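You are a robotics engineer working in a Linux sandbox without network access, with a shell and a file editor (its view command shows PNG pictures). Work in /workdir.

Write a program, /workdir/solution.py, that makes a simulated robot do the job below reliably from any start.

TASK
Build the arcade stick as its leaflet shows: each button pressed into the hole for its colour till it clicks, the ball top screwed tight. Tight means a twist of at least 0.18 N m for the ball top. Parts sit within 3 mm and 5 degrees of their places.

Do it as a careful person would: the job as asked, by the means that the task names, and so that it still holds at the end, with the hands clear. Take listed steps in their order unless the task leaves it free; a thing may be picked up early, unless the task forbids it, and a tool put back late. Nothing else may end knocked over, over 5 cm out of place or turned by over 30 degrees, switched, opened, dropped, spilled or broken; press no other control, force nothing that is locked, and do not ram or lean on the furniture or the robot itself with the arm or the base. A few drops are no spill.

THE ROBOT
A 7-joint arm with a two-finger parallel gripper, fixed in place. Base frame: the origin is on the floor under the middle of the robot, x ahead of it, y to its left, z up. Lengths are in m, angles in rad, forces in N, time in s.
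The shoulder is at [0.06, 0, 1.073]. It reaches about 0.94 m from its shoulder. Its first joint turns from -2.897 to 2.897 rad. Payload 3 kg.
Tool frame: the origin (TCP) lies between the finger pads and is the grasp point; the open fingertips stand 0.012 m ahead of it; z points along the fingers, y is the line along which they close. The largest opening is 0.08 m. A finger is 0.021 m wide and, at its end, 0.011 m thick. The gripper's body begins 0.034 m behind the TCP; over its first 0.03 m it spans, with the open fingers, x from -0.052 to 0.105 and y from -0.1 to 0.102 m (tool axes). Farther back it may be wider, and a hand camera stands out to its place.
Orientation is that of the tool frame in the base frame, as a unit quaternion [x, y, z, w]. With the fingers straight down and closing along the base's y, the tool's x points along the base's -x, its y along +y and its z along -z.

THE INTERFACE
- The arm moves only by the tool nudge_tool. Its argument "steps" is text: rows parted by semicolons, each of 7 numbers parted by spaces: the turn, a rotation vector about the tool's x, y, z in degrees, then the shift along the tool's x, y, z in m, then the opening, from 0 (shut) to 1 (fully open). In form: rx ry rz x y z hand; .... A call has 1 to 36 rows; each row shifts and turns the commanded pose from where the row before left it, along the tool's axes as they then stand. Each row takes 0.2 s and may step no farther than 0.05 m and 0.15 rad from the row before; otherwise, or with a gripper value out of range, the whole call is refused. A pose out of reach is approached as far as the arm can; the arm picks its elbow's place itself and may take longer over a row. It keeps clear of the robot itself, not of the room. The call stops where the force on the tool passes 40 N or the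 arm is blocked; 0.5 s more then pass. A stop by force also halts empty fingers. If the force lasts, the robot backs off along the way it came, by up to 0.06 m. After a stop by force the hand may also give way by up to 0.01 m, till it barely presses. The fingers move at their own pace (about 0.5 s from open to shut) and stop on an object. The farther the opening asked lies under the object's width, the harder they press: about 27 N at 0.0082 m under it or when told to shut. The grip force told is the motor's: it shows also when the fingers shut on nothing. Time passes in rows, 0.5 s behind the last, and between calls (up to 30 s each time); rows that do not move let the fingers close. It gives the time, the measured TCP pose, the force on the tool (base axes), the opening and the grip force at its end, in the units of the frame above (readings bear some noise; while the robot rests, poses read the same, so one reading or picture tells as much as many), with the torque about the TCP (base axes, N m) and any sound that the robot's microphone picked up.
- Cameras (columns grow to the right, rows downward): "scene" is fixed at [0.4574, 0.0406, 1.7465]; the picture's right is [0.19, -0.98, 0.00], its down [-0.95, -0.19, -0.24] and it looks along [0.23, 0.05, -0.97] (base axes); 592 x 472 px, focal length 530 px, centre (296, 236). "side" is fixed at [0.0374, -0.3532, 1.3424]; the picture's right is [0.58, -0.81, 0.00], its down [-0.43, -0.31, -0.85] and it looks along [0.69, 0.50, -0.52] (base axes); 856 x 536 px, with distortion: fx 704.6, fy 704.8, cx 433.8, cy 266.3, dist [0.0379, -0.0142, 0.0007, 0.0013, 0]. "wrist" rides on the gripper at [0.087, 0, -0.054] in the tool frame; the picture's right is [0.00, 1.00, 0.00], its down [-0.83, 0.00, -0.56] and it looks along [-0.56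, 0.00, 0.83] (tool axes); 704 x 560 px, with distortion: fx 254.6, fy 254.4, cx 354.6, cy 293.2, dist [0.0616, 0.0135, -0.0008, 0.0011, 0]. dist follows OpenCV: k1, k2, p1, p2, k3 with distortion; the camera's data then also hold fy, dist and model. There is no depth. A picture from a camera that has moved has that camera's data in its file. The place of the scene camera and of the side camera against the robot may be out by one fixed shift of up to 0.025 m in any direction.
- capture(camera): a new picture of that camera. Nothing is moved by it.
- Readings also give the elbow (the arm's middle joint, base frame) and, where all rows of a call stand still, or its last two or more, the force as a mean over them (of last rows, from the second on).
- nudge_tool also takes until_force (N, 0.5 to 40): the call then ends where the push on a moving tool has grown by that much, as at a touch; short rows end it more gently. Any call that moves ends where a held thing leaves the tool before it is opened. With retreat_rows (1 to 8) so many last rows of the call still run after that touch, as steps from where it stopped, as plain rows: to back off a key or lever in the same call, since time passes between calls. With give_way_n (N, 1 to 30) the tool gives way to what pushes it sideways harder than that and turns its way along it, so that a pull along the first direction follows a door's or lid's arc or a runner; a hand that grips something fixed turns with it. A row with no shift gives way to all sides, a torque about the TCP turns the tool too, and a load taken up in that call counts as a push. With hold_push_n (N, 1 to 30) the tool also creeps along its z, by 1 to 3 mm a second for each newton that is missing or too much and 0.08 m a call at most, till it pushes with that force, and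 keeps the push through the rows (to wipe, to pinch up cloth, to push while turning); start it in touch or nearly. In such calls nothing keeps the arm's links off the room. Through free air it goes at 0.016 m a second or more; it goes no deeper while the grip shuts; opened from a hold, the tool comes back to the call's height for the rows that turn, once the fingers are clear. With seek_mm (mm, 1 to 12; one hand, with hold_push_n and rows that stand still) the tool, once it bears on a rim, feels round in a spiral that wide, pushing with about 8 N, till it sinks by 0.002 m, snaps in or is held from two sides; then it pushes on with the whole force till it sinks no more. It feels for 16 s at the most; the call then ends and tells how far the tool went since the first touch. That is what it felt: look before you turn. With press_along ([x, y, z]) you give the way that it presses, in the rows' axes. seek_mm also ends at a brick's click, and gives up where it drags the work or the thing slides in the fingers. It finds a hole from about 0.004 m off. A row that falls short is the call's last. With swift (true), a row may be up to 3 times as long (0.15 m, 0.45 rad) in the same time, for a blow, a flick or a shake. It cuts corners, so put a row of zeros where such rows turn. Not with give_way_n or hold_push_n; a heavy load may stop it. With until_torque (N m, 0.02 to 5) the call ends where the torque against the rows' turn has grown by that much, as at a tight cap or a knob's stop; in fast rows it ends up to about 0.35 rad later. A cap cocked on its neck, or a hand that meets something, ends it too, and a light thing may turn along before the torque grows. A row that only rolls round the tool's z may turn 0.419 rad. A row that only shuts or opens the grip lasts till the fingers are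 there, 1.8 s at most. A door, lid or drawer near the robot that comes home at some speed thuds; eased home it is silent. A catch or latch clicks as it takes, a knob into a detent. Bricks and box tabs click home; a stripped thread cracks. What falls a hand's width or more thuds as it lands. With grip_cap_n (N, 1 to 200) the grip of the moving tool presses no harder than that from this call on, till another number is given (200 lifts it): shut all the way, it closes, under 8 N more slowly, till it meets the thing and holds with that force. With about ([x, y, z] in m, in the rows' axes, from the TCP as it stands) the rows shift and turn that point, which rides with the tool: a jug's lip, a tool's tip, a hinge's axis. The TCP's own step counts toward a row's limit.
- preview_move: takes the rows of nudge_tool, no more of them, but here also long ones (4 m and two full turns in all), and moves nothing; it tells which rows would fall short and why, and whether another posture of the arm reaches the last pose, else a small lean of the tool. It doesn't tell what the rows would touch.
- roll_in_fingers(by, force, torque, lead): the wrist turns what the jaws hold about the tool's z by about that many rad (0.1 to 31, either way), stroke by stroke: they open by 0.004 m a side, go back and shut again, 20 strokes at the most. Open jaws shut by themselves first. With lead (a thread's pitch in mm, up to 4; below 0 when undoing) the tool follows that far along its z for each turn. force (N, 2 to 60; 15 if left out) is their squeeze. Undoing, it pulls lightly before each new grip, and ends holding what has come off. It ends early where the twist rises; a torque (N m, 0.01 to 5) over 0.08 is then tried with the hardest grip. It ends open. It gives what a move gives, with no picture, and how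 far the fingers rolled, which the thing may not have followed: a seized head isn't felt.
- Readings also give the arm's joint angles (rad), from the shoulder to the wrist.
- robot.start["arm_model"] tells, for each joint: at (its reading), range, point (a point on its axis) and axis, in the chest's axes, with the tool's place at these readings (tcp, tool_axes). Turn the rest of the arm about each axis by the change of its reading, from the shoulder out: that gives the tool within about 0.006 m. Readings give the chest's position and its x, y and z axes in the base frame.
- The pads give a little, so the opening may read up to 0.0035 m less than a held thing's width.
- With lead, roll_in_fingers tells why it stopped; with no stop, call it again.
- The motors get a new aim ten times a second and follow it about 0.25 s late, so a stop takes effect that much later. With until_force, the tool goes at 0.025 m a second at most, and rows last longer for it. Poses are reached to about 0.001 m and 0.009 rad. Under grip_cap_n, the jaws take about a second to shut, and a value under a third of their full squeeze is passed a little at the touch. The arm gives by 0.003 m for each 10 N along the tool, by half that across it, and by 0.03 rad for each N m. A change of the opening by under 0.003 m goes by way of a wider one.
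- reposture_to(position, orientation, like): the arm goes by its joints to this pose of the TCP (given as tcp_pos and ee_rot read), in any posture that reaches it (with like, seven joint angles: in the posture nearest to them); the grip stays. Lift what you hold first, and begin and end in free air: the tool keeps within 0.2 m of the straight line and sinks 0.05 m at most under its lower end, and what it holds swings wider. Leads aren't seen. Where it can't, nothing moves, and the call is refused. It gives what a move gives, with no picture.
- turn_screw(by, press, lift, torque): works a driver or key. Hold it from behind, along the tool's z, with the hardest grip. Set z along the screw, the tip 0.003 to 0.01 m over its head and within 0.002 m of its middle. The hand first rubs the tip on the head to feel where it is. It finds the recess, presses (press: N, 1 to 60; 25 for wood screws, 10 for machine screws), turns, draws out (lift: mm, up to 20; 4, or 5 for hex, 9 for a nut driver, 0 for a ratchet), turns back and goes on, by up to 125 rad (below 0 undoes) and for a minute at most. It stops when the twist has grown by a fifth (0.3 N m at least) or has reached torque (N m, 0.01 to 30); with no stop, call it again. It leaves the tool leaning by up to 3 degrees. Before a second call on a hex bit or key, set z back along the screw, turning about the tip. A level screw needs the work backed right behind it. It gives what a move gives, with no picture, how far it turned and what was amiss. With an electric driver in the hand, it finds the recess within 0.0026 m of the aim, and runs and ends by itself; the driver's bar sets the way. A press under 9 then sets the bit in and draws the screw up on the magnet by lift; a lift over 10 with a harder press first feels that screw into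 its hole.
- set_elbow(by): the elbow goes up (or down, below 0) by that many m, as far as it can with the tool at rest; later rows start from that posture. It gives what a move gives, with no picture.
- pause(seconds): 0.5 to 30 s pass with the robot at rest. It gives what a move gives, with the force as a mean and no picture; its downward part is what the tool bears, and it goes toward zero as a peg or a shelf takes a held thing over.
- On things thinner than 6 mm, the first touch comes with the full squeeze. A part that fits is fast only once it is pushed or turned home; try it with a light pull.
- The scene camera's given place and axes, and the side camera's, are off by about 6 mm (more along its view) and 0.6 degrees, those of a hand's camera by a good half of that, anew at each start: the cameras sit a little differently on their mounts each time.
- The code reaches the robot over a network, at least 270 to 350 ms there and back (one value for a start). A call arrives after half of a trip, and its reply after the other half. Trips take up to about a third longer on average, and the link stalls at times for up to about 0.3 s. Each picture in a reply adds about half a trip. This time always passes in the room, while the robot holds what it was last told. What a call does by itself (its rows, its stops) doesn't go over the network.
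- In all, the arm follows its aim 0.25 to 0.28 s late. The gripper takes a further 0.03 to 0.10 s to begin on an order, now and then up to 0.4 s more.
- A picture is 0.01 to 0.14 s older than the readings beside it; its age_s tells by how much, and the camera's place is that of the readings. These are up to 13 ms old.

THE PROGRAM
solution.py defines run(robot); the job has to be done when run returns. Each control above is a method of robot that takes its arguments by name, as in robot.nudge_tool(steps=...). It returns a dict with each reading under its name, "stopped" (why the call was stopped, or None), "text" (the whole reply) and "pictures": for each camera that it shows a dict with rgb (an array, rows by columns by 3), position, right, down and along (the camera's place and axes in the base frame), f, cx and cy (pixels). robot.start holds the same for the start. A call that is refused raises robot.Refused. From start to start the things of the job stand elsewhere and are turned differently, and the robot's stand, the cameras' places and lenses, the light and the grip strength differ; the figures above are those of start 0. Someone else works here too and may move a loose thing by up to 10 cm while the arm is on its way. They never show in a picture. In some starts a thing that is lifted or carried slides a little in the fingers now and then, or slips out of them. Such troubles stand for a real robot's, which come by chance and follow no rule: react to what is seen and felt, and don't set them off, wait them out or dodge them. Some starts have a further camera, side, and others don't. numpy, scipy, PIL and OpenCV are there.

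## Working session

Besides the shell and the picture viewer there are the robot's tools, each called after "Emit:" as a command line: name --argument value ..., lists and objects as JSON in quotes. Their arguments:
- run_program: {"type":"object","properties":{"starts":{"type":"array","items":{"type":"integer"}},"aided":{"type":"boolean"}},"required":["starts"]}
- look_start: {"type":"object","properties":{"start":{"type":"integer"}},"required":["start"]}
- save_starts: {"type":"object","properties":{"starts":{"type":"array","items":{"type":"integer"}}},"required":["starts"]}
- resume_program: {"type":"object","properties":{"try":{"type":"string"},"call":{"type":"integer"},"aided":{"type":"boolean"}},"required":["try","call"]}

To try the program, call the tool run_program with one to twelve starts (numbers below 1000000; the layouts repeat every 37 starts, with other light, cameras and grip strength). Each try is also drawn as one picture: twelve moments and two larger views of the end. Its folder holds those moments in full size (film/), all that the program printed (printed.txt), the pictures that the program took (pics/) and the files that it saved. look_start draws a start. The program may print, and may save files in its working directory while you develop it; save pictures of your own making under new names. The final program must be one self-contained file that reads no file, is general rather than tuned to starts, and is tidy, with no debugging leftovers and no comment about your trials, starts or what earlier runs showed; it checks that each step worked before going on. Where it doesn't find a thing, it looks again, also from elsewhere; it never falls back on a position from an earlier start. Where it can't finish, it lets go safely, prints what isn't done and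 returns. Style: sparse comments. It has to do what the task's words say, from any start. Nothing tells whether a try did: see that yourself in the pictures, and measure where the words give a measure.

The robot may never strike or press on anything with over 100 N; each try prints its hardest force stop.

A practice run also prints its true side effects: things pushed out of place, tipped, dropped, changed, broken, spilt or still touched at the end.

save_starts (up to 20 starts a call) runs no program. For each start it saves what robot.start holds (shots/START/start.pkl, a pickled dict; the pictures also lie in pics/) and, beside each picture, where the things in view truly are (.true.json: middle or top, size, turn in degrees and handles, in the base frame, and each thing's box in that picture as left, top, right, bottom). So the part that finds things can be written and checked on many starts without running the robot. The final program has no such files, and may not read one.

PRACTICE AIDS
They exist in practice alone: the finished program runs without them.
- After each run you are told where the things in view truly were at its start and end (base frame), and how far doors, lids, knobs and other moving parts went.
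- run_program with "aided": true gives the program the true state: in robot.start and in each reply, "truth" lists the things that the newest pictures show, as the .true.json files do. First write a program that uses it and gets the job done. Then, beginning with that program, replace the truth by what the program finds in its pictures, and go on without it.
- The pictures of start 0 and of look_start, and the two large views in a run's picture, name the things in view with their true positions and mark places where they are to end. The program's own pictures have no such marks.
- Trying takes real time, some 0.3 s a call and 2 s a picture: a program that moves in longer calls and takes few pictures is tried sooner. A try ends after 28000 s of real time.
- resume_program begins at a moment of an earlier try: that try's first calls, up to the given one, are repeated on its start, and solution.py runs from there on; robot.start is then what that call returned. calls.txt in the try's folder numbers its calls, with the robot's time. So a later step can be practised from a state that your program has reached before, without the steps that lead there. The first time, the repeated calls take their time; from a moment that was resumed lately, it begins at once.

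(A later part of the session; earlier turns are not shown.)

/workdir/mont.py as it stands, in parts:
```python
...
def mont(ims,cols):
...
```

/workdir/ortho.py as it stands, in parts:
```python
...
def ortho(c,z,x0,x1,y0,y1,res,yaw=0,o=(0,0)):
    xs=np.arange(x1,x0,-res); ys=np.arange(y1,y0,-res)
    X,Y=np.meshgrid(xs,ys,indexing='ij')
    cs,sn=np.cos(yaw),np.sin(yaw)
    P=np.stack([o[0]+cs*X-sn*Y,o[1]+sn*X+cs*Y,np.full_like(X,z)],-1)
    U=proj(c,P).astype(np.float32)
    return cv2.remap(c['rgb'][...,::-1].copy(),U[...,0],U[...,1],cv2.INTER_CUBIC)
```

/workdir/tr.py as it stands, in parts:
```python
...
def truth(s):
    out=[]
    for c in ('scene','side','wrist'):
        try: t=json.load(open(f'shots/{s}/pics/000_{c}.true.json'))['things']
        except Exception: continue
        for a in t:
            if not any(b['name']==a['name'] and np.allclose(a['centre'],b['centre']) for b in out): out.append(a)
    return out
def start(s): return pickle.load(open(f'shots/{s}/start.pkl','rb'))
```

```bash
cd /workdir; ls; for f in tr.py mont.py ortho.py ba.py xlib.py show.py solution.py; do echo "=== $f"; cat $f; done
```

```text
__pycache__
ba.py
m1.py
mont.py
ortho.py
pics
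runs
shots
show.py
solution.py
start0
tr.py
v
xlib.py
=== tr.py
import json,pickle,numpy as np
def truth(s):
    out=[]
    for c in ('scene','side','wrist'):
        try: t=json.load(open(f'shots/{s}/pics/000_{c}.true.json'))['things']
        except Exception: continue
        for a in t:
            if not any(b['name']==a['name'] and np.allclose(a['centre'],b['centre']) for b in out): out.append(a)
    return out
def start(s): return pickle.load(open(f'shots/{s}/start.pkl','rb'))
=== mont.py
import sys,cv2,numpy as np
def mont(ims,cols):
    h=max(i.shape[0] for i in ims); w=max(i.shape[1] for i in ims)
    rows=(len(ims)+cols-1)//cols
    o=np.zeros((rows*h,cols*w,3),np.uint8)
    for k,i in enumerate(ims):
        if i.ndim==2: i=cv2.cvtColor(i,cv2.COLOR_GRAY2BGR)
        o[k//cols*h:k//cols*h+i.shape[0],k%cols*w:k%cols*w+i.shape[1]]=i
    return o
=== ortho.py
from tr import *
from mont import *
def proj(c,P):
    d=np.asarray(P,float)-c['position']
    z=d@c['along']; x=d@c['right']/z; y=d@c['down']/z
    if 'dist' in c:
        k1,k2,p1,p2,k3=c['dist']; r=x*x+y*y; g=1+r*(k1+r*(k2+r*k3))
        x,y=x*g+2*p1*x*y+p2*(r+2*x*x), y*g+p1*(r+2*y*y)+2*p2*x*y
    return np.stack([c['f']*x+c['cx'],c.get('fy',c['f'])*y+c['cy']],-1)
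def calib(s,name):
    from scipy.optimize import least_squares
    from scipy.spatial.transform import Rotation as Rot
    c=dict(start(s)['pictures'][name]); t=[a for a in json.load(open(f'shots/{s}/pics/000_{name}.true.json'))['things'] if 'box' in a and a['name'] in('arcade button','ball top','small start button','shaft sleeve','dust washer','thumb nut')]
    P=np.array([a['centre'] for a in t]); U=np.array([[(a['box'][0]+a['box'][2])/2,(a['box'][1]+a['box'][3])/2] for a in t])
    def mk(x):
        d=dict(c); R=Rot.from_rotvec(x[3:]).as_matrix(); d['position']=c['position']+x[:3]
        for k in('right','down','along'): d[k]=R@c[k]
        return d
    r=least_squares(lambda x:np.r_[(proj(mk(x),P)-U).ravel()/.4,x[:3]/.015,x[3:]/.008],np.zeros(6),loss='soft_l1')
    return mk(r.x),r.x
def ortho(c,z,x0,x1,y0,y1,res,yaw=0,o=(0,0)):
    xs=np.arange(x1,x0,-res); ys=np.arange(y1,y0,-res)
    X,Y=np.meshgrid(xs,ys,indexing='ij')
    cs,sn=np.cos(yaw),np.sin(yaw)
    P=np.stack([o[0]+cs*X-sn*Y,o[1]+sn*X+cs*Y,np.full_like(X,z)],-1)
    U=proj(c,P).astype(np.float32)
    return cv2.remap(c['rgb'][...,::-1].copy(),U[...,0],U[...,1],cv2.INTER_CUBIC)
=== ba.py
from ortho import *
from scipy.spatial.transform import Rotation as Rot
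from scipy.optimize import least_squares
from scipy.ndimage import map_coordinates, gaussian_filter
H0=np.array([(-.032,.066),(.002,.005),(.036,.019),(.071,.019),(.107,.013),(-.0045,-.034),(.0285,-.02),(.064,-.02),(.1,-.026)])
def adj(c,x):
    B=np.stack([c['right'],c['down'],c['along']],1); U,_,V=np.linalg.svd(B); B=U@V
    d=dict(c); d['position']=c['position']+B@x[:3]; B=B@Rot.from_rotvec(x[3:6]).as_matrix()
    d['right'],d['down'],d['along']=B.T; return d
def world(q,P):
    cs,sn=np.cos(q[2]),np.sin(q[2]); P=np.asarray(P)
    return np.stack([q[0]+cs*P[...,0]-sn*P[...,1],q[1]+sn*P[...,0]+cs*P[...,1],q[3]+(P[...,2] if P.shape[-1]>2 else 0*P[...,0])],-1)
A=np.linspace(0,2*np.pi,32,endpoint=False); CS=np.stack([np.cos(A),np.sin(A)],1)
def rings(H,r): return (H[:,None]+np.r_[r[0],[r[1]]*8][:,None,None]*CS).reshape(-1,2)
def edges(g,U,N,L):
    t=np.arange(-L,L+.01,.25); S=U[:,None]+t[None,:,None]*N[:,None]
    v=map_coordinates(g,[S[...,1],S[...,0]],order=1,mode='nearest'); d=v[:,4:]-v[:,:-4]; k=d.argmax(1); i=np.arange(len(U))
    w=np.maximum(d-.6*d[i,k][:,None],0)*(abs(np.arange(d.shape[1])-k[:,None])<8)
    off=(w*t[2:-2]).sum(1)/np.maximum(w.sum(1),1e-9)
    ok=(d[i,k]>12)&(k>0)&(k<d.shape[1]-1)&(U[:,0]>8)&(U[:,0]<696)&(U[:,1]>8)&(U[:,1]<360)
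    return U+off[:,None]*N,ok
def ba(S,q0,H=H0,free=True,pose=lambda c:c):
    x=np.r_[q0,np.zeros(6),.012,.015,H.ravel()]
    S=[pose(c) for c in S]
    for L in (12,8,5,3,2.5):
        obs=[]
        for c in S:
            g=gaussian_filter(c['rgb'].mean(2),.5); cc=adj(c,x[4:10]); Hh=x[12:].reshape(-1,2)
            U=proj(cc,world(x,rings(Hh,x[10:12]))); T=U.reshape(9,32,2); T=(np.roll(T,-1,1)-np.roll(T,1,1)).reshape(-1,2)
            N=np.stack([T[:,1],-T[:,0]],1); N/=np.linalg.norm(N,axis=1)[:,None]
            N*=np.sign(((proj(cc,world(x,rings(Hh,x[10:12]+.001)))-U)*N).sum(1))[:,None]
            E,ok=edges(g,U,N,L); obs.append((E,N,ok))
        def res(x,sep=False):
            P=world(x,rings(x[12:].reshape(-1,2),x[10:12]))
            r=[((proj(adj(c,x[4:10]),P)-E)*N).sum(1)[ok] for c,(E,N,ok) in zip(S,obs)]
            if sep: return r
            d=(x[12:].reshape(-1,2)-H)
            return np.r_[np.concatenate(r),x[4:7]/.01,x[7:10]/.02,d.ravel()/(.003 if free and L<10 else 1e-6),d.mean(0)/1e-6,(d[3,1]-d[2,1]+d[7,1]-d[6,1])/1e-6]
        x=least_squares(res,x,loss='soft_l1',f_scale=.7,x_scale=.001).x
    r=res(x,True)
    return x,[round(float(np.median(abs(a))),2) for a in r],obs,S
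if __name__=='__main__':
    np.set_printoptions(suppress=True,precision=2,linewidth=150)
    S=pickle.load(open('runs/004_start4/shots.pkl','rb'))
    def fromtcp(c):
        d=dict(c); R=c['Rt']; d['position']=c['tcp']+R@[.0864,0,-.0522]; d['right']=R[:,1]; d['along']=R@[-.5625,0,.8268]; d['down']=R@[-.8268,0,-.5625]; return d
    for pose in (lambda c:c,fromtcp):
        x,r,obs,S2=ba(S,[.441,.195,np.radians(-89),.784],pose=pose)
        print(x[:2]*1000,np.degrees(x[2]),x[3]*1000,x[4:10]*1000,x[10:12]*1000,r); print(x[12:].reshape(-1,2).T*1000)
        P=world(x,rings(x[12:].reshape(-1,2),x[10:12]))
        for c,(E,N,ok) in zip(S2,obs):
            f=lambda d:((proj(adj(c,x[4:10]),P+d)-E)*N).sum(1)[ok]
            o=least_squares(f,np.zeros(3),loss='soft_l1',f_scale=.5,x_scale=.001); print(o.x*1000,np.median(abs(o.fun)).round(2),ok.sum())
=== xlib.py
import numpy as np, time, pickle, cv2
from scipy.spatial.transform import Rotation as Rot
def down(yaw,pitch=0):
    return (Rot.from_euler('z',yaw,degrees=True)*Rot.from_quat([0,1,0,0])*Rot.from_euler('y',pitch,degrees=True)).as_matrix()
class X:
    def __init__(s,robot):
        s.r=robot; s.take(robot.start); s.h=min(1,robot.start['grip_width']/.08); s.shots=[]
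    def take(s,r):
        s.last=r; s.p=np.array(r['tcp_pos']); s.R=Rot.from_quat(r['ee_rot']).as_matrix(); return r
    def say(s,tag):
        r=s.last
        skip=('time','tcp_pos','ee_rot','ft_force','moment','grip_width','grip_force','joint angles','elbow','joints allow','chest')
        extra=[l for l in r['text'].split('\n') if not l.startswith(skip)]
        print(tag,'t',r['time'],'p',r['tcp_pos'],'F',r['ft_force'],'M',r['moment'],'w',r['grip_width'],r['grip_force'],extra,r['stopped'])
    def go(s,p,R=None,h=None,step=.04,still=0,tag=None,**kw):
        p=np.array(p,float); R=s.R if R is None else R
        if h is not None: s.h=h
        rv=Rot.from_matrix(s.R.T@R).as_rotvec()
        n=int(max(1,np.ceil(np.linalg.norm(p-s.p)/step),np.ceil(np.linalg.norm(rv)/0.14)))
        rows=[];Rc=s.R
        for i in range(n):
            rows.append(' '.join('%.6f'%v for v in (*np.degrees(rv/n),*(Rc.T@(p-s.p)/n),s.h)))
            Rc=Rc@Rot.from_rotvec(rv/n).as_matrix()
        rows+=['0 0 0 0 0 0 %.4f'%s.h]*still
        r=s.take(s.r.nudge_tool(steps=';'.join(rows),**kw))
        if tag: s.say(tag)
        return r
    def fine(s,p,R=None,n=4,tol=.0003,**kw):
        R=s.R if R is None else R
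        for i in range(n):
            s.go(p,R,**kw)
            if np.linalg.norm(s.p-p)<tol: break
    def still(s,n=1,h=None,tag=None,**kw):
        if h is not None: s.h=h
        r=s.take(s.r.nudge_tool(steps=';'.join(['0 0 0 0 0 0 %.4f'%s.h]*n),**kw))
        if tag: s.say(tag)
        return r
    def look(s,tag='',cam='wrist'):
        c=s.r.capture(camera=cam)['pictures'][cam]
        c=dict(c); c['tcp']=s.p; c['Rt']=s.R; c['tag']=tag; c['w']=s.last['grip_width']; s.shots.append(c); return c
    def save(s): pickle.dump(s.shots,open('shots.pkl','wb'))
    def truth(s,name):
        t=s.last.get('truth') or []
        return [a for a in t if name in a['name']]
=== show.py
import sys,glob,pickle
from mont import *
def last(s): return sorted(glob.glob(f'runs/*_start{s}'))[-1]
if __name__=='__main__':
    S=pickle.load(open(last(sys.argv[1])+'/shots.pkl','rb')); a,b=int(sys.argv[2]),int(sys.argv[3])
    x0,y0,x1,y1=map(int,sys.argv[4].split(',')) if len(sys.argv)>4 else (235,250,475,490)
    ims=[]
    for c in S[a:b]:
        if c['rgb'].shape[0]!=560: continue
        i=cv2.resize(c['rgb'][y0:y1,x0:x1,::-1],None,fx=400/(x1-x0),fy=400/(x1-x0),interpolation=cv2.INTER_CUBIC); cv2.putText(i,c['tag'],(5,20),0,.7,(0,0,255),2); ims.append(i)
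    cv2.imwrite('v/a.png',mont(ims,4))
=== solution.py
import sys; sys.path.insert(0,'/workdir')
from xlib import *
def run(robot):
    x=X(robot); log=[]
    def go(p,R,**k):
        q=x.last['joint angles']; a=(x.p,x.R)
        x.go(p,R,still=1,**k); log.append((q,a,(np.array(p),R),x.last['joint angles']))
    def look(tag):
        r=robot.capture(camera='wrist'); c=dict(r['pictures']['wrist']); c.update(tcp=x.p,Rt=x.R,tag=tag,w=x.last['grip_width'],truth=r['truth']); x.shots.append(c)
    s=robot.start['pictures']['scene']; aim=s['position']+s['along']*(.74-s['position'][2])/s['along'][2]
    az=np.degrees(np.arctan2(aim[1],aim[0]-.06))
    pol=lambda a,r,z:np.array([.06+r*np.cos(np.radians(a)),r*np.sin(np.radians(a)),z])
    a0=np.degrees(np.arctan2(x.p[1],x.p[0]-.06))
    go(pol((a0+az)/2,.38,1.17),down((a0+az)/4))
    for d in (0,25,-25):
        go(pol(az+d,.40,1.2),down(az+d)); look('over')
    T=robot.start['truth']
    cs=[a for a in T if 'case' in a['name']][0]; c=np.array(cs['centre'])
    az=np.degrees(np.arctan2(c[1],c[0]-.06))
    go([c[0],c[1],1.05],down(az)); look('case')
    for yaw,pitch,z in ((0,0,.95),(0,35,.92),(90,0,.9),(175,0,.9),(175,-30,.93)):
        R=down(az+yaw,pitch)
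        go(np.array([c[0],c[1],z])-R[:,0]*[.03,.03,0],R); look('case')
    go([c[0],c[1],1.05],down(az+85))
    w=np.array([a for a in T if 'washer' in a['name']][0]['centre'])
    aw=np.degrees(np.arctan2(w[1],w[0]-.06))
    go(pol(aw,.6,1.0),down(aw)); look('mid')
    x.take(robot.set_elbow(by=.2)); log.append(x.last['joint angles'])
    go(pol(aw+15,.45,1.0),down(aw+15)); look('mid')
    x.save(); pickle.dump((log,robot.start['arm_model'],T),open('log.pkl','wb'))
```

```bash
cd /workdir; cat > m2.py <<'E'
import pickle,glob,sys
from mont import *
ims=[]
for s in sys.argv[1:]:
    S=pickle.load(open(f'runs/012_start{s}/shots.pkl','rb'))
    for i in (0,1,2,3,9,10): ims.append(cv2.resize(S[i]['rgb'][...,::-1],None,fx=.7,fy=.7,interpolation=cv2.INTER_AREA))
cv2.imwrite('v/a.png',mont(ims,3))
E
python m2.py 37 42; python - <<'E'
import pickle
S=pickle.load(open('/workdir/runs/012_start37/shots.pkl','rb'))
print({k:(v if k not in('rgb','truth') else '..') for k,v in S[0].items()})
for a in S[0]['truth']: print(a)
log,am,T=pickle.load(open('/workdir/runs/012_start37/log.pkl','rb'))
print(am)
E
```

```text
{'position': array([0.3735, 0.0329, 1.2541]), 'right': array([-1.041e-01,  9.945e-01,  5.000e-04]), 'down': array([0.8221, 0.0857, 0.5627]), 'along': array([ 0.5596,  0.059 , -0.8266]), 'f': 254.6, 'cx': 354.6, 'cy': 293.2, 'fy': 254.4, 'dist': array([ 0.0616,  0.0135, -0.0008,  0.0011,  0.    ]), 'model': 'radial', 'age_s': 0.032, 'rgb': '..', 'tcp': array([0.4594, 0.0425, 1.2011]), 'Rt': array([[-9.94801135e-01, -1.01836593e-01, -1.01938531e-04],
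       [-1.01836593e-01,  9.94799136e-01,  1.99679593e-03],
       [-1.01938531e-04,  1.99679593e-03, -9.99998001e-01]]), 'tag': 'over', 'w': 0.0799, 'truth': '..'}
{'name': 'arcade stick case', 'centre': [0.562, -0.096, 0.786], 'size': [0.286, 0.196, 0.092], 'yaw': -53.0, 'tilt': 0, 'foot_top_z': [0.74, 0.831]}
{'name': 'shaft sleeve', 'centre': [0.57, 0.194, 0.754], 'size': [0.014, 0.014, 0.028], 'yaw': -110.0, 'tilt': 0, 'foot_top_z': [0.74, 0.768]}
{'name': 'dust washer', 'centre': [0.814, 0.008, 0.763], 'size': [0.04, 0.04, 0.002], 'yaw': -141.0, 'tilt': 0, 'foot_top_z': [0.762, 0.764]}
{'name': 'arcade button', 'centre': [0.649, 0.067, 0.753], 'size': [0.033, 0.033, 0.026], 'yaw': -121.0, 'tilt': 0, 'foot_top_z': [0.74, 0.766]}
{'name': 'arcade button', 'centre': [0.734, 0.172, 0.753], 'size': [0.033, 0.033, 0.026], 'yaw': -131.0, 'tilt': 0, 'foot_top_z': [0.74, 0.766]}
{'name': 'arcade button', 'centre': [0.861, -0.074, 0.753], 'size': [0.033, 0.033, 0.026], 'yaw': -81.0, 'tilt': 0, 'foot_top_z': [0.74, 0.766]}
{'name': 'arcade button', 'centre': [0.77, 0.266, 0.753], 'size': [0.033, 0.033, 0.026], 'yaw': 176.0, 'tilt': 0, 'foot_top_z': [0.74, 0.766]}
{'name': 'arcade button', 'centre': [0.803, 0.17, 0.753], 'size': [0.033, 0.033, 0.026], 'yaw': -137.0, 'tilt': 0, 'foot_top_z': [0.74, 0.766]}
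{'name': 'arcade button', 'centre': [0.707, 0.118, 0.753], 'size': [0.033, 0.033, 0.026], 'yaw': 83.0, 'tilt': 0, 'foot_top_z': [0.74, 0.766]}
{'name': 'arcade button', 'centre': [0.912, 0.138, 0.753], 'size': [0.033, 0.033, 0.026], 'yaw': -89.0, 'tilt': 0, 'foot_top_z': [0.74, 0.766]}
{'name': 'arcade button', 'centre': [0.655, 0.196, 0.753], 'size': [0.033, 0.033, 0.026], 'yaw': 33.0, 'tilt': 0, 'foot_top_z': [0.74, 0.766]}
{'name': 'small start button', 'centre': [0.928, 0.002, 0.753], 'size': [0.027, 0.027, 0.026], 'yaw': 171.0, 'tilt': 0, 'foot_top_z': [0.74, 0.766]}
{'name': 'ball top', 'centre': [0.802, -0.116, 0.756], 'size': [0.035, 0.035, 0.033], 'yaw': 39.0, 'tilt': 0, 'foot_top_z': [0.74, 0.773]}
{'at': [0.53966, -0.13456, 0.00157, 2.34607, 0.00017, 0.93026, 0.54123], 'range': [[-2.86234, 2.86234], [-1.72788, 1.72788], [-2.86234, 2.86234], [0.10472, 3.03687], [-2.86234, 2.86234], [-0.57596, 3.12414], [-3.64774, 2.07694]], 'point': [[0.06, 0.0, 0.0], [0.06, 0.0, 0.0], [0.0236, -0.0218, 0.3131], [0.0937, 0.0203, 0.3242], [0.3998, 0.2043, 0.1608], [0.3998, 0.2043, 0.1608], [0.4753, 0.2496, 0.0538]], 'axis': [[0.0, 0.0, 1.0], [-0.5139, 0.8579, 0.0], [-0.1151, -0.069, 0.991], [-0.5152, 0.8571, -0.0002], [0.6872, 0.4129, -0.5977], [-0.5151, 0.8571, -0.0001], [0.0, -0.0001, -1.0]], 'slides': [False, False, False, False, False, False, False], 'tcp': [0.4752, 0.2496, -0.0462], 'tool_axes': [[-1.0, 0.0002, 0.0], [0.0002, 1.0, -0.0001], [0.0, -0.0001, -1.0]]}
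```

View /workdir/v/a.png

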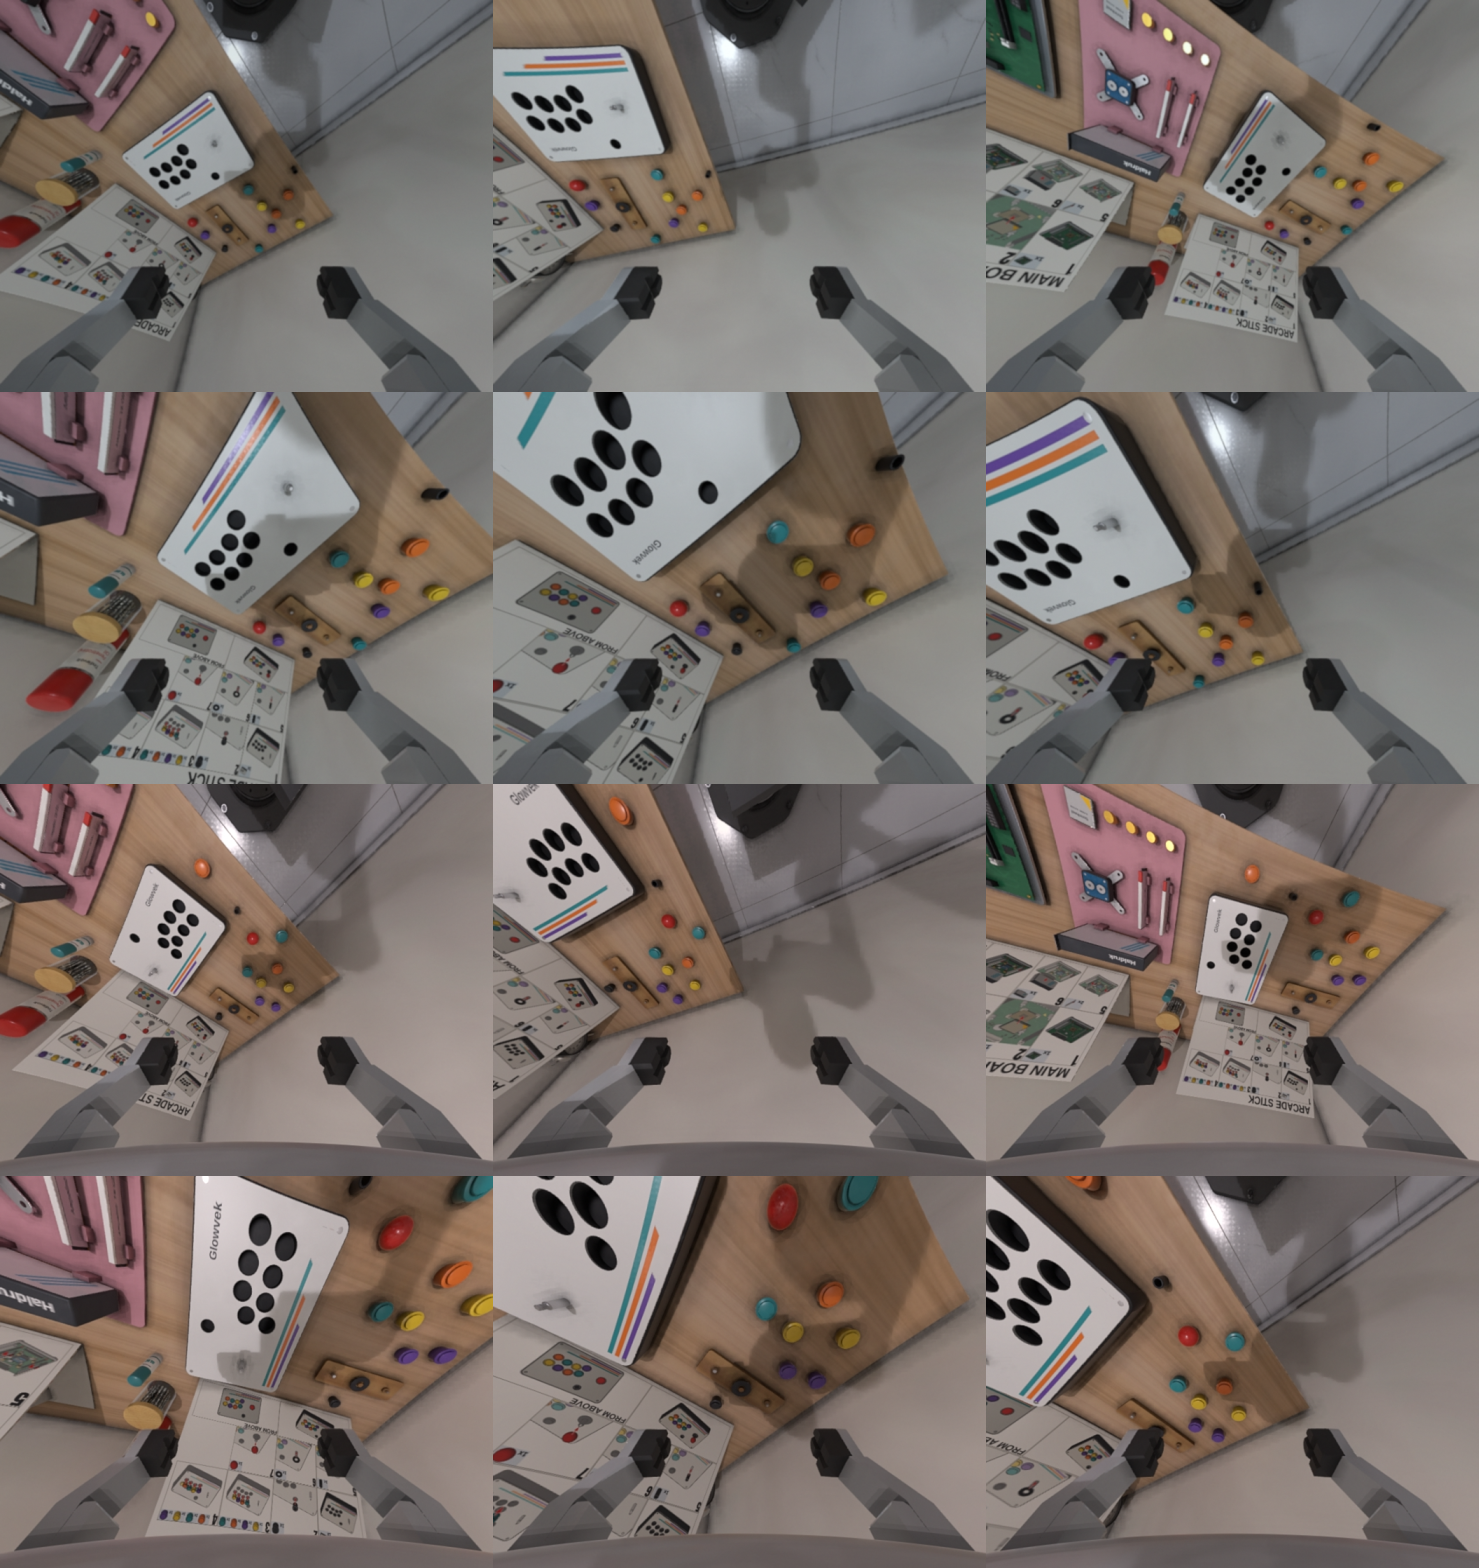

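```bash
cd /workdir; cat > m3.py <<'E'
from ortho import *
ims=[]
for s in range(37):
    S=start(s); c=S['pictures']['scene']
    T=truth(s)
    im=ortho(c,.74,0.1,1.15,-.6,.7,.0042)
    cv2.putText(im,str(s),(5,20),0,.7,(0,0,255),2)
    ims.append(im)
cv2.imwrite('v/a.png',mont(ims[:20],5)); cv2.imwrite('v/b.png',mont(ims[20:],5))
E
python m3.py; python - <<'E'
import sys; sys.path.insert(0,'/workdir')
from tr import *
import os; os.chdir('/workdir')
for s in range(37):
    S=start(s); T=truth(s); c=[a for a in T if 'case' in a['name']][0]
    r=lambda a:np.hypot(a['centre'][0]-.06,a['centre'][1])
    print(s,np.round(S['tcp_pos'],2),'case r %.2f az %d yaw %d'%(r(c),np.degrees(np.arctan2(c['centre'][1],c['centre'][0]-.06)),c['yaw']),'rmax %.2f rmin %.2f'%(max(map(r,T)),min(map(r,T))),len(T))
E
```

```text
0 [0.36 0.28 1.1 ] case r 0.51 az -10 yaw -53 rmax 0.87 rmin 0.51 13
1 [0.3  0.44 1.05] case r 0.52 az 19 yaw -12 rmax 0.83 rmin 0.35 13
2 [0.38 0.15 1.01] case r 0.50 az 43 yaw -90 rmax 0.83 rmin 0.28 16
3 [0.33 0.45 1.11] case r 0.45 az 16 yaw -89 rmax 0.84 rmin 0.45 13
4 [0.23 0.45 1.02] case r 0.43 az 27 yaw -89 rmax 0.77 rmin 0.43 13
5 [0.43 0.07 1.01] case r 0.53 az 19 yaw -176 rmax 0.78 rmin 0.32 16
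6 [0.07 0.42 1.01] case r 0.43 az 39 yaw -89 rmax 0.85 rmin 0.43 13
7 [0.1  0.41 1.09] case r 0.49 az 48 yaw -48 rmax 0.87 rmin 0.49 13
8 [0.46 0.1  1.02] case r 0.42 az 21 yaw 17 rmax 0.80 rmin 0.27 16
9 [0.38 0.3  1.06] case r 0.42 az 29 yaw -88 rmax 0.81 rmin 0.32 15
10 [0.18 0.34 1.05] case r 0.49 az 30 yaw -94 rmax 0.88 rmin 0.49 13
11 [0.13 0.36 1.07] case r 0.50 az 21 yaw -90 rmax 0.82 rmin 0.37 13
12 [0.07 0.54 1.04] case r 0.48 az 52 yaw -42 rmax 0.80 rmin 0.41 14
13 [0.44 0.19 1.06] case r 0.46 az 23 yaw 12 rmax 0.85 rmin 0.32 16
14 [0.11 0.43 1.04] case r 0.47 az 41 yaw -90 rmax 0.86 rmin 0.47 13
15 [0.47 0.29 1.08] case r 0.40 az 17 yaw -92 rmax 0.75 rmin 0.40 15
16 [0.32 0.46 1.09] case r 0.39 az 32 yaw 85 rmax 0.87 rmin 0.39 13
17 [0.36 0.43 1.03] case r 0.54 az 31 yaw -180 rmax 0.87 rmin 0.27 15
18 [0.19 0.32 1.05] case r 0.50 az 47 yaw -35 rmax 0.85 rmin 0.47 14
19 [ 0.16 -0.5   1.03] case r 0.52 az -74 yaw -178 rmax 0.84 rmin 0.43 16
20 [0.36 0.42 1.03] case r 0.49 az 17 yaw -168 rmax 0.80 rmin 0.33 14
21 [0.35 0.44 1.04] case r 0.47 az 53 yaw -44 rmax 0.75 rmin 0.46 16
22 [0.41 0.19 1.09] case r 0.39 az 34 yaw -90 rmax 0.82 rmin 0.27 16
23 [0.38 0.41 1.03] case r 0.47 az 40 yaw -47 rmax 0.85 rmin 0.44 16
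24 [0.47 0.17 1.04] case r 0.38 az 13 yaw -97 rmax 0.77 rmin 0.34 16
25 [0.33 0.36 1.11] case r 0.52 az 46 yaw -49 rmax 0.85 rmin 0.47 16
26 [0.41 0.   1.04] case r 0.41 az -32 yaw -134 rmax 0.65 rmin 0.30 14
27 [ 0.38 -0.07  1.04] case r 0.44 az -82 yaw 172 rmax 0.81 rmin 0.43 13
28 [ 0.44 -0.02  1.05] case r 0.44 az -71 yaw -114 rmax 0.82 rmin 0.44 13
29 [0.44 0.09 1.08] case r 0.42 az 15 yaw -90 rmax 0.75 rmin 0.33 16
30 [0.11 0.36 1.01] case r 0.49 az 27 yaw 168 rmax 0.83 rmin 0.49 13
31 [-0.11  0.38  0.98] case r 0.40 az 47 yaw -46 rmax 0.73 rmin 0.36 13
32 [0.47 0.14 1.02] case r 0.43 az 21 yaw -90 rmax 0.81 rmin 0.33 16
33 [0.14 0.51 1.03] case r 0.41 az 30 yaw -90 rmax 0.82 rmin 0.34 13
34 [0.48 0.   1.03] case r 0.45 az 27 yaw 17 rmax 0.86 rmin 0.39 16
35 [ 0.52 -0.11  1.09] case r 0.41 az -19 yaw -137 rmax 0.83 rmin 0.28 16
36 [ 0.38 -0.3   1.07] case r 0.43 az -16 yaw -135 rmax 0.78 rmin 0.41 16
```

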